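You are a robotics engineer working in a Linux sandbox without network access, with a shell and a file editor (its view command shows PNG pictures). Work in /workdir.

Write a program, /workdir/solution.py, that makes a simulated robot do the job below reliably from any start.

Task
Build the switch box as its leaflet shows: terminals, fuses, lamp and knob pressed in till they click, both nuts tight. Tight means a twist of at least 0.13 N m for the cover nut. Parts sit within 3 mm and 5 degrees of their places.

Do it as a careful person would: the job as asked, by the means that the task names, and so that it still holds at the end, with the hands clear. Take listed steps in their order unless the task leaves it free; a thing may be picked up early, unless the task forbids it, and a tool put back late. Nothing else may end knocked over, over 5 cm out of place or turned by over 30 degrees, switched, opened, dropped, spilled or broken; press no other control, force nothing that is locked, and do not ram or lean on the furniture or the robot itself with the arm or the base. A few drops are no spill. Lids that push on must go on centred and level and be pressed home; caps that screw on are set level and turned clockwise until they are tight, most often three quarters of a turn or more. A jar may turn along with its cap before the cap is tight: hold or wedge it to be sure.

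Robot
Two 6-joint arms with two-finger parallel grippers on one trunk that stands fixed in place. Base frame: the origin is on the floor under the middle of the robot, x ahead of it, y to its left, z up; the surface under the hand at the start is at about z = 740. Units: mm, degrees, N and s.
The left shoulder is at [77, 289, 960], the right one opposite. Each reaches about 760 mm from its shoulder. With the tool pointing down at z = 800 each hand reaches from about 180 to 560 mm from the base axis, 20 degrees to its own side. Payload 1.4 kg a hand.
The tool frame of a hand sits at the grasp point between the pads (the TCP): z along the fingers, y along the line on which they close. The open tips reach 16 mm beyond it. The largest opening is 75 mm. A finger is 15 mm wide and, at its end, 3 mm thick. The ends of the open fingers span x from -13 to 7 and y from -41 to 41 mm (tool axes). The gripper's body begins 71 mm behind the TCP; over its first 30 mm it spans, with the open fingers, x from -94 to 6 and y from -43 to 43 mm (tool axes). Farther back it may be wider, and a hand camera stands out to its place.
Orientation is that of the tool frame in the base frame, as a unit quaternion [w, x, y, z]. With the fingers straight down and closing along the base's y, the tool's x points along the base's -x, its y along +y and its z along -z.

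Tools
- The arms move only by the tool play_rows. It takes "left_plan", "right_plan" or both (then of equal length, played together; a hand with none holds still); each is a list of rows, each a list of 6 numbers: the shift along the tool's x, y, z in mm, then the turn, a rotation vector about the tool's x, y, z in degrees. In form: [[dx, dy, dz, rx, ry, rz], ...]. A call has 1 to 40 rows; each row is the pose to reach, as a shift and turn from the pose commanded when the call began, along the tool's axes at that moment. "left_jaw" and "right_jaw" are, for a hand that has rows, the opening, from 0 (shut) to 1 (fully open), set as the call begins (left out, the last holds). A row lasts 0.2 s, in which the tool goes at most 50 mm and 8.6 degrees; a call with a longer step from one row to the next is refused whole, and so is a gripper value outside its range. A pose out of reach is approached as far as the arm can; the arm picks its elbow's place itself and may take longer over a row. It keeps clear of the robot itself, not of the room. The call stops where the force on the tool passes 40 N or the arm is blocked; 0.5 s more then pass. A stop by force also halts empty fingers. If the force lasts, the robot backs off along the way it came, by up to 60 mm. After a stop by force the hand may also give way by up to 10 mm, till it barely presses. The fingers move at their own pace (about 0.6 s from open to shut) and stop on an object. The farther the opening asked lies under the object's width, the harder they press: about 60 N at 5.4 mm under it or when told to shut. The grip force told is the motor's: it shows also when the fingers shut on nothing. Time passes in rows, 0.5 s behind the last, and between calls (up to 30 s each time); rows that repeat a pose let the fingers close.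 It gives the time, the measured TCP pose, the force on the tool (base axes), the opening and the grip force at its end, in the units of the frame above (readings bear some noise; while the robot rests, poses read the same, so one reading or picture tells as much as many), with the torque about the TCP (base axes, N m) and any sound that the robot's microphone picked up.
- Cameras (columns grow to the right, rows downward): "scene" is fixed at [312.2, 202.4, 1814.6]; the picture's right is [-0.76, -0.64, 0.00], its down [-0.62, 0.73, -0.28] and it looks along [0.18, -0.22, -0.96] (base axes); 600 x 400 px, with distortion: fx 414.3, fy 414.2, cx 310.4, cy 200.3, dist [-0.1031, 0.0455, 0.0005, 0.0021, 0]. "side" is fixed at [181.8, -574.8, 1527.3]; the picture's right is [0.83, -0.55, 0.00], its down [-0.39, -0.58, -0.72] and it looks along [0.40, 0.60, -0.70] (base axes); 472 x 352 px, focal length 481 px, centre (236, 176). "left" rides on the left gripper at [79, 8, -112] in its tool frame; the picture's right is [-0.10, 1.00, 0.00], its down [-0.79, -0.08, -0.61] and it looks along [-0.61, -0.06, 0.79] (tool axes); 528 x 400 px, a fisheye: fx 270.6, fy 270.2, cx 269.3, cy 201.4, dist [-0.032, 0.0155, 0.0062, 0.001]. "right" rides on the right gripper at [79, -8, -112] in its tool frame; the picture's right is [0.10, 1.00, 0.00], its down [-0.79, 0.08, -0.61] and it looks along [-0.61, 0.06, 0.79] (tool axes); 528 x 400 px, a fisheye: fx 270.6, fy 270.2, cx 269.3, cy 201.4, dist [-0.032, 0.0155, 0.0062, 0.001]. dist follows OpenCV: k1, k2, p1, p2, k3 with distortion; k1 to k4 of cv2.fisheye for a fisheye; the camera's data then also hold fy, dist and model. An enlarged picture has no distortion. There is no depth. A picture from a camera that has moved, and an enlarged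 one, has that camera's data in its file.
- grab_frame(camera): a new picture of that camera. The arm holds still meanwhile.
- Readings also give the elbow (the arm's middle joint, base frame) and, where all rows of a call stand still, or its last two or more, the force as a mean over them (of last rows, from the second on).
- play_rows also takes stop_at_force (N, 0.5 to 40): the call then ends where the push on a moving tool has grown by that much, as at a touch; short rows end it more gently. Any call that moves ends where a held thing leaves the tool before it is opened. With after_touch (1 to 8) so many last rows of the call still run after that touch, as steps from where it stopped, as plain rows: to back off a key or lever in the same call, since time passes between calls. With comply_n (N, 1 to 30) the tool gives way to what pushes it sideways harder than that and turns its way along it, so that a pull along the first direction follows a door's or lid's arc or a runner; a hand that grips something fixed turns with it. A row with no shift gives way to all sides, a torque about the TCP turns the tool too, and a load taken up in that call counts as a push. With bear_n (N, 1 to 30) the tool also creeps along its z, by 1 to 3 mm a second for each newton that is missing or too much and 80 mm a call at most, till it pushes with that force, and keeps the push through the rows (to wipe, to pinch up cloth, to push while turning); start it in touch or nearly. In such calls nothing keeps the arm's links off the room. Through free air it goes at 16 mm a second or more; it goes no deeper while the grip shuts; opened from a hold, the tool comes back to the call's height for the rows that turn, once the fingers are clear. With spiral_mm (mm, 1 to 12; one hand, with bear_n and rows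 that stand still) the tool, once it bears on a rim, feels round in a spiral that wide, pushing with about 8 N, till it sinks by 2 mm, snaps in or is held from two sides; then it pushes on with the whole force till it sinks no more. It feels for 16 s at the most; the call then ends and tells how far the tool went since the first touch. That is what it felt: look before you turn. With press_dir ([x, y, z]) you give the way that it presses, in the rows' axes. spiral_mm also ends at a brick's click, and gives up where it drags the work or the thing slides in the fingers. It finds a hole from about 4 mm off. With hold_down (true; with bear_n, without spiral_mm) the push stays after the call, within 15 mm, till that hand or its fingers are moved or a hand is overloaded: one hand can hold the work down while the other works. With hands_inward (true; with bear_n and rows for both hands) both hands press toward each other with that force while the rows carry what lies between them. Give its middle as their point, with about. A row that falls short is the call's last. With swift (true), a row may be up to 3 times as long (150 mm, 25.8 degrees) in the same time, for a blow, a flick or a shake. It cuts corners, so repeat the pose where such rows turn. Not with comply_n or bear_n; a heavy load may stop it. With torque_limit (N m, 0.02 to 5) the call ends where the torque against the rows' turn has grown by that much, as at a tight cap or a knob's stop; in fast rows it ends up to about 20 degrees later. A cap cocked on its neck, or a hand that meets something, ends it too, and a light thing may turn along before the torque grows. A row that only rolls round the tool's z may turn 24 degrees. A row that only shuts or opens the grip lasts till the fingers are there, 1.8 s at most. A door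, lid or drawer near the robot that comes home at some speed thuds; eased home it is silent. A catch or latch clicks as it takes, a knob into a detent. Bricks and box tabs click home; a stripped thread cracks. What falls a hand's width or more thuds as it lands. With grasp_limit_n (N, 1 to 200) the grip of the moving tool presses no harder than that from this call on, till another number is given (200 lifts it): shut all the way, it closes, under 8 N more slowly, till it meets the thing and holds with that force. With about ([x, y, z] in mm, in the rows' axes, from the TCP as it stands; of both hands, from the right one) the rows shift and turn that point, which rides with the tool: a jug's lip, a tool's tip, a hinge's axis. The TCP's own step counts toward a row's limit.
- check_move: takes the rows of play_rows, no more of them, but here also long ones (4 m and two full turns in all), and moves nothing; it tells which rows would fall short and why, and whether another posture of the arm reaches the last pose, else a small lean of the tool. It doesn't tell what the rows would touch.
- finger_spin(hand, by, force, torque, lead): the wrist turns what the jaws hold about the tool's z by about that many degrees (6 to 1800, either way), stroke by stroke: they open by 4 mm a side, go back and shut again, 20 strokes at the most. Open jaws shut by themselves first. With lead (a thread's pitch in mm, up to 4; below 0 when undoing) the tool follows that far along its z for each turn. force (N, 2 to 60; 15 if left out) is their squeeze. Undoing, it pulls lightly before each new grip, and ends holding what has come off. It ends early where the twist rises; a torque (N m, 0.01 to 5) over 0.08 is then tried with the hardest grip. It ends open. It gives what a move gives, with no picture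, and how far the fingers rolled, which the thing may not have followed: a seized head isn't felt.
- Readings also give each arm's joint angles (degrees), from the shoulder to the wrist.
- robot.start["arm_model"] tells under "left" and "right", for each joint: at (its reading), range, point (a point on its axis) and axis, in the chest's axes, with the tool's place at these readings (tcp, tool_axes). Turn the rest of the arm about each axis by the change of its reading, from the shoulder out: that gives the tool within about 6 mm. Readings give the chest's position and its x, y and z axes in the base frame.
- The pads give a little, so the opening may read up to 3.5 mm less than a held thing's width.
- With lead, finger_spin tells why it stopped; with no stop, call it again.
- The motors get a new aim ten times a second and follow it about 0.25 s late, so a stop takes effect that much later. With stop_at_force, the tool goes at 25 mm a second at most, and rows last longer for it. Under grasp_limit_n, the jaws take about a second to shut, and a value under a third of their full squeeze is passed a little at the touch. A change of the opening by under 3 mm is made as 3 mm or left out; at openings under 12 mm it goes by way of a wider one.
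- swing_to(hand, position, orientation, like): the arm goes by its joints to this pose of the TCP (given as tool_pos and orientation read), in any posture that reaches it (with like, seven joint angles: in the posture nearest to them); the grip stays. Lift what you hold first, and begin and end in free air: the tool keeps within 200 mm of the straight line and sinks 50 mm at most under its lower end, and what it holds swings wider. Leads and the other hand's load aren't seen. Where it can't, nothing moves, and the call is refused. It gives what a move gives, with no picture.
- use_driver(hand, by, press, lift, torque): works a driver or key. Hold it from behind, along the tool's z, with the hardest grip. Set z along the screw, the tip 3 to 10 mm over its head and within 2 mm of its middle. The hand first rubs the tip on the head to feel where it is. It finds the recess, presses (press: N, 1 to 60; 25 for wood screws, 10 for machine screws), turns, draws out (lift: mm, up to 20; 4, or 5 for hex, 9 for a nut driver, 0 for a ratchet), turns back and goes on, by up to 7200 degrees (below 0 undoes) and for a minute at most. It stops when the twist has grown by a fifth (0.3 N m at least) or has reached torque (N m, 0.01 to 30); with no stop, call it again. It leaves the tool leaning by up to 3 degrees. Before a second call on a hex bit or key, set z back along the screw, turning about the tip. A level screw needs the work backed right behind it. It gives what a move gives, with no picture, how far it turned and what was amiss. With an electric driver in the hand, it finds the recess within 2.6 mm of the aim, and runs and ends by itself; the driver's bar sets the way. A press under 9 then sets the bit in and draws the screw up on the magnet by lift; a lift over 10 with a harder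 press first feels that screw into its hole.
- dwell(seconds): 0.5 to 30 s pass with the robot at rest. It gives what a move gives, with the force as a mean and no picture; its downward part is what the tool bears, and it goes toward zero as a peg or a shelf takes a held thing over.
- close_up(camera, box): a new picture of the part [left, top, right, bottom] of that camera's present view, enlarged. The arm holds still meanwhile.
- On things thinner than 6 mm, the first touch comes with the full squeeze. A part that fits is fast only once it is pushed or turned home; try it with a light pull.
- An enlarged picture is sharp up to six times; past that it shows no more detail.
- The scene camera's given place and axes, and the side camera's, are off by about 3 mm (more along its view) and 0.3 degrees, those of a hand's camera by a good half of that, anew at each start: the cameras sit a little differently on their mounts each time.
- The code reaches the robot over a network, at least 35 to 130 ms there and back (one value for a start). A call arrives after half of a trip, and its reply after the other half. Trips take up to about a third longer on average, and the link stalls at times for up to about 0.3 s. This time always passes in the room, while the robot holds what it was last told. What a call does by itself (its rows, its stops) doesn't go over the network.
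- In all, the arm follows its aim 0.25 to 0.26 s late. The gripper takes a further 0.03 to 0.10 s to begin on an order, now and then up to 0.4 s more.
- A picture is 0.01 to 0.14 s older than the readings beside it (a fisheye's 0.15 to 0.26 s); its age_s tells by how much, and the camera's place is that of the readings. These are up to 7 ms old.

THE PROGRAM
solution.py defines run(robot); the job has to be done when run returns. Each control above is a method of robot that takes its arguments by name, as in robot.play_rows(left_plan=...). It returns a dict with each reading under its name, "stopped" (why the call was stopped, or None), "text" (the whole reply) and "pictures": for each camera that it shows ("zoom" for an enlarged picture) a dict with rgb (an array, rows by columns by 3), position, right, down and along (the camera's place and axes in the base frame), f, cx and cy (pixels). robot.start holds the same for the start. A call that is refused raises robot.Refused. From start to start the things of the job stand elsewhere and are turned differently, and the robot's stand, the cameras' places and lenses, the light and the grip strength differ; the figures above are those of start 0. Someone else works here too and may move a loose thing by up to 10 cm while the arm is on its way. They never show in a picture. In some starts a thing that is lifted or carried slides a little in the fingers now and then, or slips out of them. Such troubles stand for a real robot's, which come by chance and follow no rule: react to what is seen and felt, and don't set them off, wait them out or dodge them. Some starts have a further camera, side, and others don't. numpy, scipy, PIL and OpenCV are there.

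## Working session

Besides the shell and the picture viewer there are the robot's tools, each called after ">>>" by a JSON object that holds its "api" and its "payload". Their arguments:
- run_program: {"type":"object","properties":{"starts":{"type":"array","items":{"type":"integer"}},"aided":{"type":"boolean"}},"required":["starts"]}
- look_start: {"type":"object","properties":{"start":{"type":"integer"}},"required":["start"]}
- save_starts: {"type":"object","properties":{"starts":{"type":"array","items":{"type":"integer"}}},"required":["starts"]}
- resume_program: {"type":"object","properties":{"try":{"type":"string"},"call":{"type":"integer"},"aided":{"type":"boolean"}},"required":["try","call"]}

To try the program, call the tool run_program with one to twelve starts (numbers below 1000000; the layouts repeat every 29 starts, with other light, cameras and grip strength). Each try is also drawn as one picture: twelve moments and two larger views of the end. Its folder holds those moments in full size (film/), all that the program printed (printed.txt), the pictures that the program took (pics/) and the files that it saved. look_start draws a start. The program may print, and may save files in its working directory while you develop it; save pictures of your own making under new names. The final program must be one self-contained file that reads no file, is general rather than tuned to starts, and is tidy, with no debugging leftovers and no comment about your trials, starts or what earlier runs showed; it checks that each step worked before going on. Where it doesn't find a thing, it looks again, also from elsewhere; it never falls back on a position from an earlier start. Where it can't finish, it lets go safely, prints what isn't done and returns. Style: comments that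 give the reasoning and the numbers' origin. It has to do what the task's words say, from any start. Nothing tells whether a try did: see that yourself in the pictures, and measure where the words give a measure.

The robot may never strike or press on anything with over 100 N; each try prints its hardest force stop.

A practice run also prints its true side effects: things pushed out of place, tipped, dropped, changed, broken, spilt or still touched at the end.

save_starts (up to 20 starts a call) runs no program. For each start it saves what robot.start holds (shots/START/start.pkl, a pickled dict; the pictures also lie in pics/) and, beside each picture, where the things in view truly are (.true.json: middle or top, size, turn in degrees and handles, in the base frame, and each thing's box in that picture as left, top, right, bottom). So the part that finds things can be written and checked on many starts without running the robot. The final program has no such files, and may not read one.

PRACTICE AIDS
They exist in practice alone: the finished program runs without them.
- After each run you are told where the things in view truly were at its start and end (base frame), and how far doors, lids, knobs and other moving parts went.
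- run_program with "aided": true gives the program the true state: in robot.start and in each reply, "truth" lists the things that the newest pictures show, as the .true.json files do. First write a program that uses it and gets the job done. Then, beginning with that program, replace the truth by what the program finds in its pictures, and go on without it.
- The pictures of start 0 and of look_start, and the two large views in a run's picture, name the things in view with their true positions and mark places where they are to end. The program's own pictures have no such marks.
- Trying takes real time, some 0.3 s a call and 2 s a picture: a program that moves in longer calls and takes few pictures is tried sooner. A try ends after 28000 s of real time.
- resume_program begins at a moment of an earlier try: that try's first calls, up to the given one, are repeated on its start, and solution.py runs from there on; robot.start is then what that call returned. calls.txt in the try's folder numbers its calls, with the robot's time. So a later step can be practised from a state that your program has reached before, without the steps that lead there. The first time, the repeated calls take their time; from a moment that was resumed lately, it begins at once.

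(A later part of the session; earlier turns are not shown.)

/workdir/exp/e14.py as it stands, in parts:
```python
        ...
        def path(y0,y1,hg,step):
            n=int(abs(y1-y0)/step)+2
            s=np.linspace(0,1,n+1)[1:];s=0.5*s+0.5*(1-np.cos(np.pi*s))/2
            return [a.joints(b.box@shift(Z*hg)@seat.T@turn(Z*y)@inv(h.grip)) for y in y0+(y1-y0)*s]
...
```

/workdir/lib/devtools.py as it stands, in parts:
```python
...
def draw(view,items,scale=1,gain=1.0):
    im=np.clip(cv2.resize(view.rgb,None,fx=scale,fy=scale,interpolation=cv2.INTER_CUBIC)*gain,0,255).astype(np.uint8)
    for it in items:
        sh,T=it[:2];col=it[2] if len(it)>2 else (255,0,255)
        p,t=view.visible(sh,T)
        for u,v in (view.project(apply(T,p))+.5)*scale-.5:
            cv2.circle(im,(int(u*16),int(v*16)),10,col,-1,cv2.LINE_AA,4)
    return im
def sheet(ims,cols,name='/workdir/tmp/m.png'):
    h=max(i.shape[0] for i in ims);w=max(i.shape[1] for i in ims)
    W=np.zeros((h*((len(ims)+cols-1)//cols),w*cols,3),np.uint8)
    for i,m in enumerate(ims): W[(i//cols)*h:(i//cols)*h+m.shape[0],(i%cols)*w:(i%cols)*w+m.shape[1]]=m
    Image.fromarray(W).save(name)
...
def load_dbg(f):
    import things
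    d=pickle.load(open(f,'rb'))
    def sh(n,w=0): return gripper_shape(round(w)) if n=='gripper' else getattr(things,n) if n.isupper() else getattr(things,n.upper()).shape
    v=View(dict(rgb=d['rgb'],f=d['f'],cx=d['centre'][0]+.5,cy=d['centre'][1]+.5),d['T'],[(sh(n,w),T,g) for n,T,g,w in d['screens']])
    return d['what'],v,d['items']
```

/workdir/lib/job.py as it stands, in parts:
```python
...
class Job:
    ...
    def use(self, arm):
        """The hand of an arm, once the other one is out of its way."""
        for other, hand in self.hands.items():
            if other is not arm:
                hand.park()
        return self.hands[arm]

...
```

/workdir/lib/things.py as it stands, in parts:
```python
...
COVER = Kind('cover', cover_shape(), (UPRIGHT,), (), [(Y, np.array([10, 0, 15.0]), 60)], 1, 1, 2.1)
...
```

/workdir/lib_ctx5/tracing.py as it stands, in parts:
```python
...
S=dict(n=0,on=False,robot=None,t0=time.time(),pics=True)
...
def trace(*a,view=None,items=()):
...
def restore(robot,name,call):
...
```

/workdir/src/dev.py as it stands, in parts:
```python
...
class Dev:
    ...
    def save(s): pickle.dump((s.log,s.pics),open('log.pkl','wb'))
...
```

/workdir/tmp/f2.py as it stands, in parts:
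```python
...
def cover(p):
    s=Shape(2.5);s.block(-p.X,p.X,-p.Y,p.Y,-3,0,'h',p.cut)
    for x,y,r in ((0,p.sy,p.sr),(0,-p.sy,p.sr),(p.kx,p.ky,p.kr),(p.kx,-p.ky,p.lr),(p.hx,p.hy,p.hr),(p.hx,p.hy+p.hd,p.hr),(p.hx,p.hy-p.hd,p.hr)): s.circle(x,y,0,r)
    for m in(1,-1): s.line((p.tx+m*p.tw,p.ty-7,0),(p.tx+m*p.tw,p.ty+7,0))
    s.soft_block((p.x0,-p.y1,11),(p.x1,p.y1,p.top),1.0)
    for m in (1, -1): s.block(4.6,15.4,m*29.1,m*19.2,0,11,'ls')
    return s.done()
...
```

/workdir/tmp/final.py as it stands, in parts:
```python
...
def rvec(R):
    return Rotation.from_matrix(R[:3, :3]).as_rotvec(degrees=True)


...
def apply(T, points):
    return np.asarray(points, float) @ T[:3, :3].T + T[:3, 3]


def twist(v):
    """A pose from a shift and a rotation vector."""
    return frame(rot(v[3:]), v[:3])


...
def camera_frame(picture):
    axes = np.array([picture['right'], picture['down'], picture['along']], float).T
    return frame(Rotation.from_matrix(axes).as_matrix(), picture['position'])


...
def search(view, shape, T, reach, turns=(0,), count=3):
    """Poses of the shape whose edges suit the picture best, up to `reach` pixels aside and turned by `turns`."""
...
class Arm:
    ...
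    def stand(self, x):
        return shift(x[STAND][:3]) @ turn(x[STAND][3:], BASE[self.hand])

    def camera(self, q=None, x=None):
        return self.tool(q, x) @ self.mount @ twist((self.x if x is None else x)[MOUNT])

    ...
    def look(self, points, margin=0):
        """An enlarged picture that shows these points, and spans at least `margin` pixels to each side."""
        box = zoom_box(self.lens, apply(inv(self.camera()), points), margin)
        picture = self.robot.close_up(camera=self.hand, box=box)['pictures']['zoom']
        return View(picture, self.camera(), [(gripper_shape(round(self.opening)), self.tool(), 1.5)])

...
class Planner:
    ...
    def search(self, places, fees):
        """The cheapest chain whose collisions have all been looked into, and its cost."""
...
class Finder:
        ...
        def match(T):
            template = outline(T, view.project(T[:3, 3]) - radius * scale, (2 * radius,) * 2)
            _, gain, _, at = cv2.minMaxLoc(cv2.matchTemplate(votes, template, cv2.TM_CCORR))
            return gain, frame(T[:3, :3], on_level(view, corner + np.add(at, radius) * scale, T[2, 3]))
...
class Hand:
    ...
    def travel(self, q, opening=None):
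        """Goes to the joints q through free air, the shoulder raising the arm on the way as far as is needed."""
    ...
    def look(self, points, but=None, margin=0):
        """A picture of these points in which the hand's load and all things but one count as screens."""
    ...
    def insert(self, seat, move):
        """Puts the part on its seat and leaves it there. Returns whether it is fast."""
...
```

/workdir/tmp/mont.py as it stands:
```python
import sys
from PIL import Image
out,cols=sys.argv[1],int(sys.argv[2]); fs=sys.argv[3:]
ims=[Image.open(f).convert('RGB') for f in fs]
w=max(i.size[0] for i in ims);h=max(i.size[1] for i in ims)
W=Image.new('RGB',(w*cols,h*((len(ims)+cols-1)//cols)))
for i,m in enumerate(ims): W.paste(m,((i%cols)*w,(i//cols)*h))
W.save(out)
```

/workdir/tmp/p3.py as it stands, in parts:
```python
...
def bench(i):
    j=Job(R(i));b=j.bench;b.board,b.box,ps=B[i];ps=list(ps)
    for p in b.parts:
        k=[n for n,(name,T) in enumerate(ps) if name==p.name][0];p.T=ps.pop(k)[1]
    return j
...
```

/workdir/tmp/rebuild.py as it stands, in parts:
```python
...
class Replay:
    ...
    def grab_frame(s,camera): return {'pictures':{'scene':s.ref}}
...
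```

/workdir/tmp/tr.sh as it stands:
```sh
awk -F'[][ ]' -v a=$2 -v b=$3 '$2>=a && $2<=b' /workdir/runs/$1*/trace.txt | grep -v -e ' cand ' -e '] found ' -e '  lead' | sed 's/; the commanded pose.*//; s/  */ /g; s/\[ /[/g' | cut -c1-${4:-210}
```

```bash
cd /workdir; cat > tmp/c2.py <<'E'
import sys;sys.path.insert(0,'/workdir/lib')
from devtools import *
import tracing,job
class R: Refused=Exception; start={}
j=tracing.restore(R(),'027_start38',727)
C=j.bench.cover.T;print(C[:3,3])
a=[a for a in j.hands if a.hand=='right'][0]
for n,pic in ((139,787),(140,788),(141,790),(142,791),(143,793),(144,794),(146,805)):
    w,v,items=load_dbg(f'/workdir/runs/027_start38/dbg/{n:03d}.pkl')
    d=json.load(open(f'/workdir/runs/027_start38/pics/{pic}_zoom.json'))
    Tr=camera_frame(d)@inv(a.mount);q=ik('right',Tr)
    v.screens=[s for s in v.screens if s[0] is not BOX]
    best=max((Fit([v],COVER.shape,s,(20,20,20,4,4,4),(10,6,4,2.5,1.5,1.2,1.2)) for s in search(v,COVER.shape,items[0][1],60,count=4)),key=lambda f:f.found)
    cam=C@inv(best.T)@v.T
    pred=a.camera(q)
    qt=ik('right',inv(a.stand(a.x))@cam@inv(a.mount@twist(a.x[MOUNT])))
    print(n,round(best.found,2),q,'true-pred',(cam-pred)[:3,3],rvec(cam@inv(pred)),'qtrue-q',qt-q)
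E
python3 tmp/c2.py
```

```text
[521.13 -34.03 796.5 ]
139 0.91 [23.42 66.43 28.84 74.94  0.83 -0.06] true-pred [-7.83 -0.87 -1.84] [ 0.14 -0.62  0.09] qtrue-q [ 0.14 -4.57 10.85 -2.   -0.94 -2.15]
140 0.95 [23.42 66.42 28.85 74.93  0.83 -0.06] true-pred [-7.52 -0.85 -1.8 ] [ 0.14 -0.54  0.11] qtrue-q [ 0.13 -4.34 10.42 -1.74 -0.91 -2.12]
141 0.88 [23.1  62.7  40.59 65.37  0.7  -0.09] true-pred [0.99 2.97 6.36] [ 0.77 -2.22  0.14] qtrue-q [ 0.16 -0.62  0.52  2.64 -0.99 -2.11]
142 0.92 [23.11 62.72 40.66 65.33  0.69 -0.1 ] true-pred [0.55 2.48 5.34] [ 0.63 -1.67  0.17] qtrue-q [ 0.13 -0.26  0.29  3.07 -0.9  -2.06]
143 0.92 [23.07 57.11 51.44 60.21  0.92 -0.1 ] true-pred [-1.08  1.73  1.02] [-0.22 -0.24  0.07] qtrue-q [ 0.14  0.85 -0.18  4.07 -1.12 -2.14]
144 0.96 [23.07 57.11 51.42 60.23  0.92 -0.1 ] true-pred [-0.83  1.67  0.95] [-0.22 -0.18  0.11] qtrue-q [ 0.12  0.98 -0.38  4.21 -1.09 -2.09]
146 0.94 [23.18 62.81 29.7  75.35  0.96 -1.16] true-pred [-6.6  -1.33  0.01] [-0.05 -0.54  0.08] qtrue-q [ 0.06 -3.68  8.67 -0.57 -1.08 -2.05]
```

```bash
cd /workdir; cat > tmp/c3.py <<'E'
import re,sys,glob
import numpy as np
np.set_printoptions(precision=1,suppress=True,linewidth=200)
q={};out=[]
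for l in open(glob.glob(f'/workdir/runs/{sys.argv[1]}*/trace.txt')[0]):
    m=re.match(r'\[(\d+) .*?\]\s+play (\w) (\d+) \[(.*?)\] \[(.*?)\] \[(.*?)\]',l)
    if m: q[m[2]]=(np.array(m[4].split(),float),np.array(m[5].split(),float),m[3],np.array(m[6].split(),float))
    m=re.match(r'\[(\d+) .*?\] learn (\w)\w+ (\d+) (\d+) (\S+) (\S+) \[(.*?)\]',l)
    if m and m[2] in q and int(m[1])>45: out.append((q[m[2]][0][2],m[1],m[2],q[m[2]],m[5],m[6],np.array(m[7].split(),float)))
for e,c,h,(qq,lead,n,f),fo,st,ch in sorted(out,key=lambda o:o[0])[:int(sys.argv[2])]: print(c,h,qq,lead,f,n,fo,st,ch)
E
python3 tmp/c3.py 027 45
```

```text
801 r [23.2 66.8 24.7 71.8  0.8 -1.5] [ 0.2  1.6 -3.   9.4  0.4  0.5] [-8.2 -3.3 -3.2] 28 0.09 0.41 [-0.1 -0.1 -0.3 -0.   0.   0.1]
802 r [23.2 66.8 24.7 71.8  0.8 -1.5] [ 0.2  1.6 -3.   9.4  0.4  0.5] [-8.2 -3.3 -3.2] 28 0.23 16.98 [ 8.1 11.3  0.3  0.1 -0.  -0.1]
820 r [23.2 68.1 24.8 70.4  0.7 -1.5] [ 0.2  0.4 -3.1 10.8  0.5  0.5] [-18.4  -8.   -6. ] 28 0.02 0.12 [ 0.2  0.1  0.1  0.  -0.   0. ]
821 r [23.2 68.1 24.8 70.4  0.7 -1.5] [ 0.2  0.4 -3.1 10.8  0.5  0.5] [-18.4  -8.   -6. ] 28 0.13 25.88 [15.3  2.   0.5  0.1 -0.1 -2.9]
866 r [23.3 66.6 24.8 71.9  0.7 -1.6] [ 0.2  1.9 -3.1  9.3  0.6  0.6] [-8.2 -3.6 -2.5] 28 0.04 0.17 [ 0.2  0.2  0.1 -0.  -0.   0. ]
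867 r [23.3 66.6 24.8 71.9  0.7 -1.6] [ 0.2  1.9 -3.1  9.3  0.6  0.6] [-8.2 -3.6 -2.5] 28 0.24 11.35 [ 4.8 10.3 -0.1  0.  -0.   0.2]
843 r [22.8 66.5 25.3 70.3  0.9 -1.4] [ 0.7  2.  -3.6 10.9  0.3  0.4] [-24.8 -12.3  -4.3] 28 0.01 0.00 [ 0.  0.  0.  0. -0.  0.]
844 r [22.8 66.5 25.3 70.3  0.9 -1.4] [ 0.7  2.  -3.6 10.9  0.3  0.4] [-24.8 -12.3  -4.3] 28 0.13 15.12 [10.1  8.1  0.5  0.1 -0.  -0.1]
782 r [23.1 65.1 25.4 72.8  0.8 -0.8] [ 0.3  3.5 -3.9  8.4  0.5  0.5] [-7.  -3.6 -1.2] 28 0.13 9.13 [-2.1 -0.6 -1.1 -0.1  0.1  0.1]
783 r [23.1 65.1 25.4 72.8  0.8 -0.8] [ 0.3  3.5 -3.9  8.4  0.5  0.5] [-7.  -3.6 -1.2] 28 0.26 3.71 [ 1.   6.3 -0.1  0.  -0.   0.4]
741 r [23.5 66.5 28.6 75.2  0.8 -0.2] [-0.3 -0.5 -2.   3.2 -0.7 -0.9] [-2.  -0.4 -2.7] 29 0.42 12.49 [ 1.8  1.4  1.5  0.2 -0.1  0.1]
742 r [23.5 66.5 28.6 75.2  0.8 -0.2] [-0.3 -0.5 -2.   3.2 -0.7 -0.9] [-2.  -0.4 -2.7] 29 0.94 12.97 [ 6.2  1.4  2.1  0.2  0.1 -0. ]
759 r [23.3 62.9 29.5 75.5  0.9 -1.2] [-0.1 -0.1  1.8  0.2 -0.  -0.4] [-6.8 -2.8 -1.9] 11 0.94 9.13 [ 5.8  2.2  0.3  0.1  0.1 -0.1]
665 l [-31.4  61.5  33.1  75.7  18.8  65.4] [-0.2  1.  -0.3  0.2  0.5  0.2] [0.  0.5 0.7] 18 0.89 1.85 [ 0.7  0.5 -0.3  0.1  0.1 -0. ]
744 r [23.2 62.8 40.3 65.6  0.6 -0.2] [-0.4 -1.8  0.7 -0.3 -0.5 -0.9] [8.4 3.9 0.2] 6 0.07 3.16 [ 0.5  0.8  0.5  0.1 -0.1  0.1]
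745 r [23.2 62.8 40.3 65.6  0.6 -0.2] [-0.4 -1.8  0.7 -0.3 -0.5 -0.9] [8.4 3.9 0.2] 6 0.46 15.74 [-11.9  -6.   -0.1  -0.    0.    0. ]
695 l [-31.8  62.3  44.7  63.9  18.9  65.5] [-0.2  1.1 -0.3 -0.3  0.2 -0.2] [-6.2  4.  -0.7] 15 0.90 0.35 [ 0.7 -0.2 -0.2  0.  -0.1  0. ]
454 r [-12.4  67.8  44.8  73.7  39.3 -70.7] [-0.8  0.5  1.6 -1.  -0.7 -0.8] [-5.1  1.4 -0.4] 11 0.68 6.10 [ 0.7 -2.9 -1.4 -0.3 -0.2 -0.4]
638 l [-39.2  57.   45.6  49.8  20.6  35.8] [ 0.  -1.9 -0.   0.2 -0.1  0. ] [ 3.  -2.8 -0.7] 11 0.76 0.91 [-1.2 -1.4 -0.2  0.   0.   0. ]
712 l [-31.6  62.3  45.7  62.9  18.8  64.7] [-0.3  0.6  0.5 -0.7  0.3  0.1] [-5.3  4.7  0.1] 15 0.92 2.69 [ 0.5  0.1 -1.1  0.1  0.1  0.1]
717 l [-31.6  62.   45.8  62.6  18.7  65. ] [-0.3  1.  -0.1 -0.1  0.4 -0. ] [-7.5  5.8 -0.1] 15 0.91 0.21 [ 0.3 -0.3 -0.2  0.  -0.  -0. ]
683 l [-31.7  61.5  46.4  63.3  19.   65.7] [-0.3  1.  -0.2 -0.4  0.2  0.1] [-2.4  1.6  0.1] 15 0.90 5.51 [-0.2  0.1 -1.6  0.1  0.  -0.4]
709 l [-31.7  61.5  46.8  62.4  18.7  65.2] [-0.2  1.2 -0.6 -0.2  0.4 -0.1] [-7.1  5.7 -0.5] 15 0.82 5.41 [-1.1 -0.2 -1.6  0.   0.  -0.3]
492 r [ 26.9  56.3  48.1  57.5  -5.2 -23. ] [-0.3  1.8 -1.   0.6 -0.8 -0.7] [-7.  -3.3 -1.7] 11 0.79 10.23 [ 1.3 -1.5  0.3  0.1 -0.1 -0.3]
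747 r [23.2 57.1 51.3 60.4  0.9 -0.2] [-0.4 -1.9  0.3 -0.2  0.5 -0.7] [ 6.6  2.5 -0.9] 6 0.34 4.21 [-1.2 -0.4  0.2  0.1 -0.   0.2]
748 r [23.2 57.1 51.3 60.4  0.9 -0.2] [-0.4 -1.9  0.3 -0.2  0.5 -0.7] [ 6.6  2.5 -0.9] 6 0.92 16.57 [ 5.5  3.5 -1.3 -0.1  0.1 -0. ]
130 l [-24.2  58.3  51.7  50.  -36.7 -59. ] [-0.1 -1.5 -0.3  0.1  0.5 -0. ] [ 4.9 -2.3 -1.5] 11 0.87 0.43 [-0.7 -0.7 -0.5  0.   0.1 -0.1]
550 r [ 26.9  54.7  52.1  54.2  -6.7 -23.5] [-0.2 -1.5 -0.6  0.4  0.3 -0.2] [ 3.4  1.8 -1.4] 11 0.77 5.82 [ 0.2  0.4  1.1  0.1  0.  -0.1]
622 l [-39.9  54.   52.6  44.   21.5  35.2] [-0.1  0.4 -1.4 -0.4  1.2  0.6] [-6.2  5.8 -3.4] 12 0.74 13.67 [ 1.2  1.7  1.  -0.1 -0.1  0.4]
120 l [-24.7  57.1  52.9  49.7 -34.5 -57.9] [ 0.3  2.  -2.   0.9 -0.7 -0.6] [-5.9  1.6  0.2] 39 0.90 3.90 [ 0.6 -1.2  0.2 -0.3 -0.  -0.2]
624 l [-39.2  56.7  53.8  41.5  20.6  36.1] [ 0.3  0.8 -0.4 -1.3 -0.   0.4] [-0.6  0.  -0.9] 9 0.68 7.21 [ 0.1 -0.4  0.1 -0.1 -0.4 -0. ]
662 l [-29.2  50.9  54.3  54.1  -0.1   0.3] [-0.1 -1.9 -0.4  0.2  0.1  0.1] [-0.6  0.2 -1.8] 11 0.88 1.48 [-0.2 -0.5 -0.1 -0.1  0.1  0.2]
726 l [-29.6  51.4  54.7  53.3   0.5   0.7] [ 0.4 -1.7  0.5 -0.7 -0.6 -0.4] [ 6.4 -4.4  0.7] 18 0.87 2.40 [ 0.5  1.6 -0.5 -0.1  0.1  0.4]
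374 l [-23.3  56.7  55.   48.9 -35.5 -59.7] [-0.3  1.4 -0.9 -0.4 -0.5 -0.4] [-7.4  3.  -0.7] 35 0.88 0.46 [-0.3 -0.1 -0.1 -0.1  0.1 -0. ]
385 l [-23.4  57.1  55.5  48.8 -35.5 -59.7] [-0.2 -1.5 -1.6  0.9  0.5 -0.1] [-0.3 -0.2 -1.6] 9 0.89 0.89 [-1.  -1.6  0.2 -0.1  0.  -0.2]
649 l [-29.4  50.8  55.8  52.5   0.7   0.9] [-0.2  1.1 -0.9 -0.5  0.3  0.4] [-3.1  3.5 -0.2] 22 0.88 4.14 [-0.4  0.8 -0.9  0.   0.1 -0.1]
343 l [-23.3  56.6  55.9  48.4 -35.3 -60.3] [ 0.2  1.6 -1.9  0.8 -0.7  0.1] [-7.9  2.2 -0.4] 38 0.89 0.53 [-0.1  0.2 -0.1 -0.   0.  -0.1]
524 r [ 26.7  56.4  58.   45.3  -5.6 -22.5] [-0.4 -1.6 -0.1  0.2  0.4 -0.8] [-0.3  0.5 -2.2] 5 0.75 2.10 [-0.9 -0.1 -0.5  0.1  0.  -0.1]
536 r [ 26.9  56.3  58.3  45.2  -6.3 -23.5] [-0.2  0.3 -0.2  0.3  0.5 -0.3] [-0.9 -0.4 -0.3] 4 0.74 15.52 [-0.8 -0.1 -1.3 -0.   0.1 -0. ]
122 l [-24.3  60.3  58.5  40.2 -36.2 -58.5] [ 0.4  1.6 -0.2 -0.2 -0.9 -0.4] [-1.8  0.6  1.8] 11 0.80 0.73 [ 0.3 -0.3  0.6 -0.  -0.1 -0. ]
504 r [ 26.5  56.   58.5  45.2  -5.7 -22.7] [-0.6 -1.4 -0.1  0.   0.5 -0.1] [-2.  -0.7 -2.8] 5 0.75 3.86 [-0.7  1.1  0.6  0.1 -0.1  0.2]
526 r [ 26.6  56.1  59.8  44.2  -5.9 -22.9] [-0.5 -1.7  0.6 -0.3 -0.7 -0.7] [ 7.5  3.  -0.4] 4 0.73 4.72 [ 0.9 -0.1  0.4 -0.  -0.1  0.1]
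494 r [ 26.8  56.1  60.1  44.4  -6.5 -23.4] [-0.5  1.4  0.1 -0.2 -0.7 -0.9] [-0.9 -0.6  1.8] 11 0.72 4.78 [-0.1 -0.5 -1.1 -0.   0.  -0. ]
538 r [ 26.8  56.   60.2  44.2  -6.7 -23.4] [-0.4 -1.5  0.1 -0.2 -0.5 -0.4] [ 1.5  0.9 -1.2] 4 0.72 6.38 [ 0.6  0.1  0.6  0.  -0.1  0.1]
513 r [ 26.8  55.7  60.6  43.9  -6.7 -23.3] [-0.1 -1.8  0.8 -0.3 -0.6 -0.8] [ 4.8  2.3 -0.8] 4 0.72 10.91 [ 1.1  0.7  1.1  0.1 -0.2  0. ]
```

View /workdir/runs/027_start38/film.png

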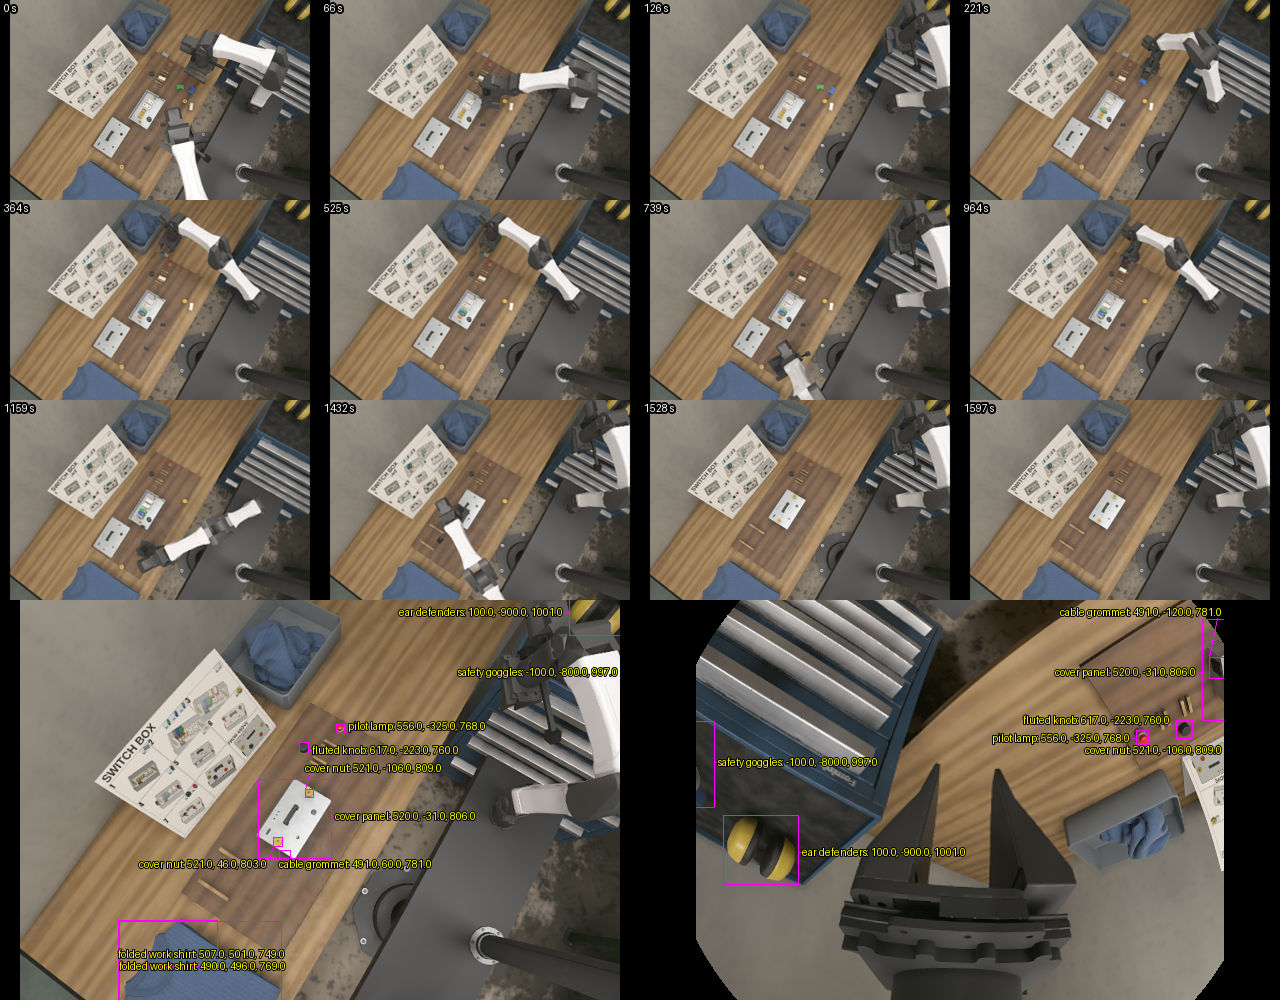

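```bash
cd /workdir; tmp/tr.sh 027 779 803 200; cat runs/027*/printed.txt | tail -30 | cut -c1-250
```

```text
[780 2209s] survey box 0.91 [-4.95 -1.6 0. -0. 0. 0.04] 
[780 2210s] SURVEY missing [] #148
[781 2215s] play r 28 [23.13 65.09 25.41 72.82 0.81 -0.8 ] [0.26 3.45 -3.9 8.45 0.47 0.45] [-7. -3.6 -1.2] 30.60 
[782 2216s] learn right 1 356 0.13 9.13 [-2.14 -0.62 -1.12 -0.09 0.14 0.09] #149
[783 2217s] learn right 4 378 0.26 3.71 [1.04 6.34 -0.1 0.02 -0. 0.36] #150
[783 2217s] TROUBLE cover nut the right hand does not find the box 
[784 2221s] play r 28 [-49.98 -15.89 98.11 79.9 -0.08 0.4 ] [-0.46 -0.6 0.62 0.49 -0.53 -0.36] [1.7 -1.9 2. ] 30.60 
[799 2230s] survey box 0.91 [-0. 0. -0. -0. 0. 0.] 
[799 2231s] SURVEY missing [] #151
[800 2236s] play r 28 [23.18 66.81 24.7 71.79 0.79 -1.5 ] [0.23 1.64 -3. 9.44 0.43 0.52] [-8.2 -3.3 -3.2] 30.60 
[801 2237s] learn right 1 336 0.09 0.41 [-0.13 -0.05 -0.34 -0.04 0.02 0.06] #152
[802 2237s] learn right 4 370 0.23 16.98 [8.1 11.29 0.34 0.06 -0.04 -0.11] #153
[802 2237s] TROUBLE cover nut the right hand does not find the box 
[803 2242s] play r 29 [-49.99 -15.89 98.01 79.99 -0.09 0.5 ] [-0.45 -0.61 0.7 0.4 -0.48 -0.43] [1.8 -1.2 3.3] 30.60 
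grey terminal: the fingers meet something at the grey terminal
grey terminal: the fingers meet something at the grey terminal
grey terminal: the fingers meet something at the grey terminal
grey terminal: the fingers meet something at the grey terminal
grey terminal: the fingers meet something at the grey terminal
grey terminal: the fingers meet something at the grey terminal
grey terminal: the grey terminal does not sit in the fingers as it should
grey terminal: stopped in row 1 (right hand): the held thing left the tool; the commanded pose is now the measured one
grey terminal: stopped in row 4 (left hand): the arm was blocked (hand on something outside); the commanded pose is now the measured one
fuse carrier: the fuse carrier is not where it was
cover nut: stopped in row 8 (right hand): the force on the tool passed its limit at 40 N (the readings are from after the stop); the commanded pose is now the measured one
cover nut: stopped in row 8 (right hand): the force on the tool passed its limit at 40 N (the readings are from after the stop); the commanded pose is now the measured one
cover nut: the right hand does not find the box
cover nut: the right hand does not find the box
cover nut: the right hand does not find the box
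cover nut: stopped in row 2 (right hand): the force on the tool passed its limit at 40 N (the readings are from after the stop); the commanded pose is now the measured one
cover nut: the right hand does not find the box
cover nut: stopped in row 1 (right hand): the force on the tool passed its limit at 40 N (the readings are from after the stop); the commanded pose is now the measured one
cover nut: stopped in row 9 (right hand): the force on the tool passed its limit at 40 N (the readings are from after the stop); the commanded pose is now the measured one
cover nut: the right hand does not find the box
Not done: cover nut, fluted knob, pilot lamp
```

```bash
cd /workdir; cat > tmp/c2.py <<'E'
import sys;sys.path.insert(0,'/workdir/lib')
from devtools import *
import tracing,job
class R: Refused=Exception; start={}
j=tracing.restore(R(),'027_start38',727)
C=j.bench.cover.T;print(C[:3,3])
a=[a for a in j.hands if a.hand=='right'][0]
ims=[]
for n,q,lead in ((150,[23.13,65.09,25.41,72.82,0.81,-0.8],[0.26,3.45,-3.9,8.45,0.47,0.45]),(153,[23.18,66.81,24.7,71.79,0.79,-1.5],[0.23,1.64,-3.,9.44,0.43,0.52])):
    w,v,items=load_dbg(f'/workdir/runs/027_start38/dbg/{n:03d}.pkl');q=np.array(q)
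    v.screens=[s for s in v.screens if s[0] is not BOX]
    best=max((Fit([v],COVER.shape,s,(40,40,40,8,8,8),(14,10,6,4,2.5,1.5,1.2,1.2)) for s in search(v,COVER.shape,items[0][1],140,count=8)),key=lambda f:f.found)
    cam=C@inv(best.T)@v.T
    pred=a.camera(q);pa=a.camera(q+lead)
    qt=ik('right',inv(a.stand(a.x))@cam@inv(a.mount@twist(a.x[MOUNT])))
    print(n,round(best.found,2),q,'true-pred',(cam-pred)[:3,3],rvec(cam@inv(pred)),'true-aim',(cam-pa)[:3,3],rvec(cam@inv(pa)),'qtrue',qt)
    ims.append(draw(v,[(COVER.shape,best.T)]))
sheet(ims,2)
E
python3 tmp/c2.py
```

```text
[521.13 -34.03 796.5 ]
150 0.92 [23.13 65.09 25.41 72.82  0.81 -0.8 ] true-pred [-12.26  -6.42  -8.63] [-1.21  2.01 -0.25] true-aim [  1.24  -2.03 -10.76] [ 1.54 -5.54 -0.97] qtrue [22.85 59.75 40.48 70.3  -0.34 -2.81]
153 0.91 [23.18 66.81 24.7  71.79  0.79 -1.5 ] true-pred [-15.66  -7.97 -15.97] [-1.96  3.84 -0.23] true-aim [  1.69  -1.52 -29.87] [ 0.86 -3.76 -0.98] qtrue [22.89 61.83 41.64 69.02 -0.33 -3.49]
```

```bash
cd /workdir; cat > solution.py <<'E'
import sys;sys.path.insert(0,'/workdir/lib')
from job import *
from tracing import *
from PIL import Image
def run(robot):
    j=restore(robot,'027_start38',55);r=S['robot']
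    for arm,hand in list(j.hands.items())[::-1]:
        j.use(arm);m=SIDE[arm.hand]
        for az,wp in ((23,170),(23,145)) if m<0 else ((-30,170),):
          for e in (60,50,44,38,32,27,24,32,44):
            sh=66.5-(e-28.6)*0.55
            q=np.array([az,sh,e,wp-sh-e,0,0.])
            try: hand.travel(q,30)
            except Blocked as b: print('blocked',b)
            v=hand.look(apply(j.bench.box,BOX.corners),margin=150)
            best=max((Fit([v],BOX,s,(40,40,40,8,8,8),(14,10,6,4,2.5,1.5,1.2,1.2)) for s in search(v,BOX,j.bench.box,80,count=3)),key=lambda f:f.found)
            cam=j.bench.box@inv(best.T)@v.T
            print(arm.hand[0],arm.q.round(1),(arm.aim-arm.q).round(1),arm.force,'f%.2f'%best.found,(cam-v.T)[:3,3].round(1),rvec(cam@inv(v.T)).round(1),'res',(arm.reply[arm.hand+'_tool_pos']-fk(arm.hand,arm.q)[:3,3]).round(1),arm.reply[arm.hand+'_joint angles'][1:5],arm.reply[arm.hand+'_elbow'])
            if e==24 and wp==170:
                for c in ('scene','side'):
                    try: Image.fromarray(r.grab_frame(camera=c)['pictures'][c]['rgb']).save(f'{arm.hand}_{c}.png')
                    except Exception as x: print(x)
E
```

```text
(no output)
```

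>>> {"api": "resume_program", "payload": {"try": "027_start38", "call": 55, "aided": true}}

```text
start 38: the program ran to its end; ended at 200 s after 61 calls; force stops 1, the hardest at 40 N; side effects: none; picture: runs/028_start38/film.png
truly, at the start (base frame, mm): cable grommet middle [415.0, 149.0, 765.0], turned -90.0 degrees; cable grommet middle [406.0, -5.0, 765.0], turned -62.0 degrees; cover panel middle [606.0, 195.0, 776.0], turned -90.0 degrees; grey terminal middle [615.0, -375.0, 747.0], turned 91.0 degrees; blue terminal middle [370.0, -255.0, 759.0], turned -180.0 degrees; green terminal middle [434.0, -237.0, 759.0], turned -60.0 degrees; fuse carrier middle [330.0, -172.0, 749.0], turned 23.0 degrees; cover nut middle [474.0, 294.0, 759.0], turned -53.0 degrees; fuse carrier middle [551.0, -233.0, 761.0], turned -80.0 degrees; cover nut middle [371.0, -180.0, 759.0], turned 99.0 degrees; pilot lamp middle [556.0, -325.0, 768.0], turned 90.0 degrees; fluted knob middle [617.0, -223.0, 760.0], turned 87.0 degrees; switch box middle [521.0, -30.0, 781.0], turned -90.0 degrees; assembly board middle [521.0, -30.0, 752.0], turned -90.0 degrees
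truly, at the end (base frame, mm): cable grommet middle [415.0, 149.0, 765.0], turned -90.0 degrees; cable grommet middle [406.0, -5.0, 765.0], turned -62.0 degrees; cover panel middle [606.0, 195.0, 776.0], turned -90.0 degrees; grey terminal middle [615.0, -375.0, 747.0], turned 91.0 degrees; blue terminal middle [370.0, -255.0, 759.0], turned -180.0 degrees; green terminal middle [434.0, -237.0, 759.0], turned -60.0 degrees; fuse carrier middle [330.0, -172.0, 749.0], turned 23.0 degrees; cover nut middle [474.0, 294.0, 759.0], turned -53.0 degrees; fuse carrier middle [551.0, -233.0, 761.0], turned -80.0 degrees; cover nut middle [371.0, -180.0, 759.0], turned 99.0 degrees; pilot lamp middle [556.0, -325.0, 768.0], turned 90.0 degrees; fluted knob middle [617.0, -223.0, 760.0], turned 87.0 degrees; switch box middle [521.0, -30.0, 781.0], turned -90.0 degrees; assembly board middle [521.0, -30.0, 752.0], turned -90.0 degrees; switch box leaflet middle [840.0, -42.0, 873.0], turned -95.0 degrees; ear defenders middle [100.0, -900.0, 1001.0], turned 170.0 degrees
0.4  0.3 -0.5 -0.5  0. ] [-8.6 -3.1 -0.9] f0.35 [-12.1 -26.9 -12.3] [-1.6  5.4  0.5] res [0.  0.1 0. ] [68.3, 0.0, 25.9, 51.7] [304.0, -197.0, 1058.0]
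r [23.  69.3 26.8 52.4  0.1  0. ] [ 0.1  1.  -3.6  0.1  0.6 -0. ] [-5.6 -2.2 -1.7] f0.39 [-30.8  -1.9 -19.9] [-0.8 -8.8  0.3] res [ 0. -0.  0.] [69.3, 0.0, 26.8, 52.4] [306.0, -195.9, 1052.8]
r [23.  64.7 32.  48.4 -0.1  0. ] [ 0.  -1.5  0.7 -0.6 -0.5 -0. ] [7.5 3.9 0.8] f0.85 [-0.7  2.   8.1] [ 0.8 -2.4  0.2] res [ 0. -0.  0.] [64.7, 0.0, 32.0, 48.4] [297.9, -198.9, 1073.0]
r [22.9 58.2 43.5 42.7  0.3 -0. ] [ 0.1 -1.6  1.2 -0.3  0.4 -0. ] [ 1.8  0.7 -1. ] f0.81 [-2.   1.2 -0.9] [-0.2  0.2  0.2] res [0. 0. 0.] [58.2, 0.0, 43.5, 42.7] [285.0, -204.9, 1099.0]
l [-29.4  49.7  58.5  60.8  -0.6  -0.7] [-0.9  0.7  0.6 -0.8  0.1  0.2] [-6.8  3.4 -0.7] f0.44 [ 71.8 -45.1  98.6] [13.5 22.5  2.6] res [-0. -0. -0.] [49.7, 0.0, 58.5, 60.8] [253.2, 191.1, 1130.9]
l [-29.5  55.6  47.5  66.5   0.7  -0.4] [-0.8  0.3  1.6 -0.5 -0.1  0.9] [-7.3  3.9 -1.7] f0.49 [ 52.1 -28.2  70.8] [ 9.8 16.9  1.7] res [ 0.1 -0.1 -0. ] [55.6, 0.0, 47.5, 66.5] [267.0, 183.1, 1109.0]
l [-29.5  59.2  41.   69.4   0.3  -0.4] [-0.9 -0.   2.1 -0.8 -0.9  0.9] [-7.2  4.6 -2. ] f0.49 [ 44.7 -32.6  70.7] [10.9 14.8  1.6] res [ 0. -0. -0.] [59.2, 0.0, 41.0, 69.4] [274.9, 178.1, 1095.0]
l [-29.5  62.8  34.2  72.    0.3  -0.4] [-0.8 -0.3  2.9 -0.7 -0.9  0.9] [-3.9  2.4  0.5] f0.51 [ 38.2 -30.9  63.5] [10.3 12.8  1.3] res [-0. -0.  0.] [62.8, 0.0, 34.2, 72.0] [281.9, 174.1, 1080.9]
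l [-29.5  66.8  26.8  75.8   0.1  -0.4] [-0.9 -1.   4.3 -1.8 -0.7  0.9] [-7.4  3.7  0. ] f0.51 [ 34.1 -22.2  51.3] [ 7.9 11.6  0.9] res [-0.1  0.   0. ] [66.8, 0.0, 26.8, 75.8] [287.9, 170.1, 1064.1]
l [-29.6  71.3  19.8  78.3   0.1  -0.4] [-0.8 -2.7  7.8 -3.4 -0.7  0.9] [-1.6  0.4  0.4] f0.52 [ 29.9 -20.5  49.8] [ 8.2 11.2  1. ] res [-0.1  0.1  0. ] [71.3, 0.0, 19.8, 78.2] [294.9, 167.0, 1045.0]
l [-29.5  72.1  16.8  79.6   0.1  -0.4] [-0.8 -4.6  7.8 -3.4 -0.6  0.9] [-0.1  1.  -0.6] f0.51 [ 29.2 -18.5  45.2] [ 7.3 10.9  0.8] res [-0.1 -0.  -0. ] [72.1, 0.0, 16.8, 79.6] [296.0, 165.9, 1041.1]
l [-29.5  67.1  27.1  75.4   0.1  -0.4] [-0.8 -4.   5.5 -2.7 -0.7  0.9] [ 5.9 -2.1 -0.4] f0.52 [ 33.8 -24.1  54.2] [ 8.7 11.8  1.1] res [ 0. -0. -0.] [67.1, 0.0, 27.1, 75.4] [288.8, 169.8, 1063.0]
l [-29.6  59.4  41.1  68.8   0.2  -0.4] [-0.7 -2.8  3.5 -1.6 -0.8  0.9] [ 5.9 -3.3  0.8] f0.49 [ 44.  -30.2  67.3] [10.2 14.7  1.6] res [-0.  0.  0.] [59.4, 0.0, 41.1, 68.8] [275.1, 178.0, 1093.9]
```

```bash
cd /workdir; cat runs/028*/printed.txt | cut -c1-200; ls runs/028*/; python3 tmp/mont.py tmp/m.png 2 runs/028*/right_s*.png runs/028*/left_s*.png
```

```text
r [23.2 48.7 60.7 60.4 -0.4 -1. ] [ 0.1  1.7 -1.5 -0.3 -0.2  0.5] [-7.7 -3.4 -1. ] f0.50 [56.5 18.2 63.3] [-5.8 17.4 -1. ] res [0.  0.1 0. ] [48.7, 0.0, 60.7, 60.4] [261.0, -214.0, 1133.9]
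r [22.9 54.6 49.9 65.4 -0.1  0.1] [-0.1  1.3 -0.7  0.4  0.7  0.4] [-5.6 -2.1 -0.7] f0.49 [39.5 18.1 49.4] [-6.1 12.8 -0.6] res [-0. -0. -0.] [54.6, 0.0, 49.9, 65.4] [277.1, -208.0, 1113.0]
r [23.1 57.9 44.1 68.2  0.2  0. ] [ 0.2  1.4 -0.9  0.3  0.5 -0.5] [-9.  -2.9 -0.5] f0.56 [32.2 15.8 41.2] [-5.5 10.8 -0.6] res [-0.  -0.1  0. ] [57.9, 0.0, 44.1, 68.2] [283.9, -204.9, 1099.9]
r [23.1 62.1 36.8 71.6 -0.1 -0.2] [ 0.2  0.5  0.4 -0.4 -0.5 -0.3] [ 0.6 -0.1  0.8] f0.57 [24.5 15.3 37. ] [-5.6  9.3 -0.6] res [ 0.1  0.  -0. ] [62.1, 0.0, 36.8, 71.6] [292.9, -201.0, 1083.0]
r [23.1 65.8 31.3 74.2  0.1  0.1] [ 0.2  0.1 -0.1 -0.3  0.5  0.4] [4.5 0.6 0.2] f0.56 [21.  11.7 34.4] [-5.1  9.6 -0.5] res [-0.1 -0.   0. ] [65.8, 0.0, 31.3, 74.2] [300.0, -198.0, 1068.0]
r [22.8 70.  26.3 74.3 -0.1  0. ] [-0.  -1.4 -0.1  1.9 -0.5 -0.5] [ 5.1  2.9 -0.5] f0.55 [13.6  4.6 25.7] [-3.6  8.7 -0.3] res [ 0.1  0.  -0. ] [70.0, 0.0, 26.3, 74.3] [307.1, -196.0, 1050.0]
blocked stopped in row 5 (right hand): the force on the tool passed its limit at 40 N (the readings are from after the stop); the commanded pose is now the measured one
r [23.  69.5 28.9 72.7 -0.1 -0. ] [0. 0. 0. 0. 0. 0.] [ 2.6  1.7 -1.9] f0.55 [15.2  6.  29.5] [-3.1  6.9 -0.2] res [-0.  0.  0.] [69.5, 0.0, 28.9, 72.7] [306.1, -194.9, 1053.1]
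r [23.  63.9 31.4 74.1 -0.   0. ] [ 0.1 -0.7  1.2 -0.3  0.7 -0. ] [ 1.2  0.3 -0.1] f0.59 [19.8 17.8 36.8] [-6.4  8.4 -0.6] res [-0.1 -0.1  0. ] [63.9, 0.0, 31.4, 74.1] [297.0, -200.1, 1076.0]
r [23.  58.2 44.9 67.6  0.1 -0. ] [ 0.  -1.6 -0.2 -0.2  0.6 -0. ] [7.4 3.  0.7] f0.51 [33.5 15.2 38.9] [-5.  11.2 -0.3] res [ 0.  0. -0.] [58.2, 0.0, 44.9, 67.6] [285.2, -204.0, 1099.0]
r [22.9 49.6 60.  35.5 -0.3 -0. ] [ 0.1 -1.8  0.7 -0.3 -0.3  0. ] [7.5 3.7 0.9] f0.76 [-3.1  2.1 -0.5] [-0.4  0.  -0.2] res [-0.1  0.   0. ] [49.6, 0.0, 60.0, 35.5] [264.1, -214.0, 1131.0]
r [23.1 54.7 49.8 40.4 -0.   0. ] [-0.   1.3 -0.6  0.4  0.6 -0. ] [-3.8 -2.2 -1. ] f0.82 [-2.2  1.5 -0. ] [-0.4  0.5  0.2] res [ 0.1 -0.  -0. ] [54.7, 0.0, 49.8, 40.4] [277.0, -207.7, 1112.9]
r [23.  57.5 44.8 42.4  0.2  0. ] [ 0.   1.7 -1.6  1.1  0.4 -0. ] [-7.  -3.7 -0.2] f0.82 [-2.6  1.1 -0. ] [-0.3  0.5  0.2] res [ 0.  0. -0.] [57.5, 0.0, 44.8, 42.4] [283.0, -205.0, 1101.9]
r [23.  61.2 38.  45.9 -0.1  0. ] [ 0.   1.4 -0.8  0.4 -0.5 -0. ] [-7.3 -2.4 -1.7] f0.80 [-3.7  0.6 -0.4] [-0.4  0.5  0.2] res [ 0. -0. -0.] [61.2, 0.0, 38.0, 45.9] [291.2, -202.1, 1087.2]
r [23.  64.8 32.4 48.4  0.1  0. ] [ 0.1  1.2 -1.2  0.5  0.6 -0. ] [-6.7 -2.7 -1.4] f0.80 [-6.1 -0.5 -1.5] [-0.4  0.4  0.2] res [ 0. -0.  0.] [64.8, 0.0, 32.4, 48.4] [297.9, -198.9, 1071.9]
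r [23.  68.3 25.9 51.7 -0.1 -0. ] [ 0.1  0.4  0.3 -0.5 -0.5  0. ] [-8.6 -3.1 -0.9] f0.35 [-12.1 -26.9 -12.3] [-1.6  5.4  0.5] res [0.  0.1 0. ] [68.3, 0.0, 25.9, 51.7] [304.0, -197.0, 1058.0]
r [23.  69.3 26.8 52.4  0.1  0. ] [ 0.1  1.  -3.6  0.1  0.6 -0. ] [-5.6 -2.2 -1.7] f0.39 [-30.8  -1.9 -19.9] [-0.8 -8.8  0.3] res [ 0. -0.  0.] [69.3, 0.0, 26.8, 52.4] [306.0, -195.9, 1052.8]
r [23.  64.7 32.  48.4 -0.1  0. ] [ 0.  -1.5  0.7 -0.6 -0.5 -0. ] [7.5 3.9 0.8] f0.85 [-0.7  2.   8.1] [ 0.8 -2.4  0.2] res [ 0. -0.  0.] [64.7, 0.0, 32.0, 48.4] [297.9, -198.9, 1073.0]
r [22.9 58.2 43.5 42.7  0.3 -0. ] [ 0.1 -1.6  1.2 -0.3  0.4 -0. ] [ 1.8  0.7 -1. ] f0.81 [-2.   1.2 -0.9] [-0.2  0.2  0.2] res [0. 0. 0.] [58.2, 0.0, 43.5, 42.7] [285.0, -204.9, 1099.0]
l [-29.4  49.7  58.5  60.8  -0.6  -0.7] [-0.9  0.7  0.6 -0.8  0.1  0.2] [-6.8  3.4 -0.7] f0.44 [ 71.8 -45.1  98.6] [13.5 22.5  2.6] res [-0. -0. -0.] [49.7, 0.0, 58.5, 60.8] [253.2, 191.1, 1130.9]
l [-29.5  55.6  47.5  66.5   0.7  -0.4] [-0.8  0.3  1.6 -0.5 -0.1  0.9] [-7.3  3.9 -1.7] f0.49 [ 52.1 -28.2  70.8] [ 9.8 16.9  1.7] res [ 0.1 -0.1 -0. ] [55.6, 0.0, 47.5, 66.5] [267.0, 183.1, 1109.0]
l [-29.5  59.2  41.   69.4   0.3  -0.4] [-0.9 -0.   2.1 -0.8 -0.9  0.9] [-7.2  4.6 -2. ] f0.49 [ 44.7 -32.6  70.7] [10.9 14.8  1.6] res [ 0. -0. -0.] [59.2, 0.0, 41.0, 69.4] [274.9, 178.1, 1095.0]
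l [-29.5  62.8  34.2  72.    0.3  -0.4] [-0.8 -0.3  2.9 -0.7 -0.9  0.9] [-3.9  2.4  0.5] f0.51 [ 38.2 -30.9  63.5] [10.3 12.8  1.3] res [-0. -0.  0.] [62.8, 0.0, 34.2, 72.0] [281.9, 174.1, 1080.9]
l [-29.5  66.8  26.8  75.8   0.1  -0.4] [-0.9 -1.   4.3 -1.8 -0.7  0.9] [-7.4  3.7  0. ] f0.51 [ 34.1 -22.2  51.3] [ 7.9 11.6  0.9] res [-0.1  0.   0. ] [66.8, 0.0, 26.8, 75.8] [287.9, 170.1, 1064.1]
l [-29.6  71.3  19.8  78.3   0.1  -0.4] [-0.8 -2.7  7.8 -3.4 -0.7  0.9] [-1.6  0.4  0.4] f0.52 [ 29.9 -20.5  49.8] [ 8.2 11.2  1. ] res [-0.1  0.1  0. ] [71.3, 0.0, 19.8, 78.2] [294.9, 167.0, 1045.0]
l [-29.5  72.1  16.8  79.6   0.1  -0.4] [-0.8 -4.6  7.8 -3.4 -0.6  0.9] [-0.1  1.  -0.6] f0.51 [ 29.2 -18.5  45.2] [ 7.3 10.9  0.8] res [-0.1 -0.  -0. ] [72.1, 0.0, 16.8, 79.6] [296.0, 165.9, 1041.1]
l [-29.5  67.1  27.1  75.4   0.1  -0.4] [-0.8 -4.   5.5 -2.7 -0.7  0.9] [ 5.9 -2.1 -0.4] f0.52 [ 33.8 -24.1  54.2] [ 8.7 11.8  1.1] res [ 0. -0. -0.] [67.1, 0.0, 27.1, 75.4] [288.8, 169.8, 1063.0]
l [-29.6  59.4  41.1  68.8   0.2  -0.4] [-0.7 -2.8  3.5 -1.6 -0.8  0.9] [ 5.9 -3.3  0.8] f0.49 [ 44.  -30.2  67.3] [10.2 14.7  1.6] res [-0.  0.  0.] [59.4, 0.0, 41.1, 68.8] [275.1, 178.0, 1093.9]
calls.txt
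film
film.png
left_scene.png
left_side.png
pics
printed.txt
right_scene.png
right_side.png
solution.py
trace.txt
```

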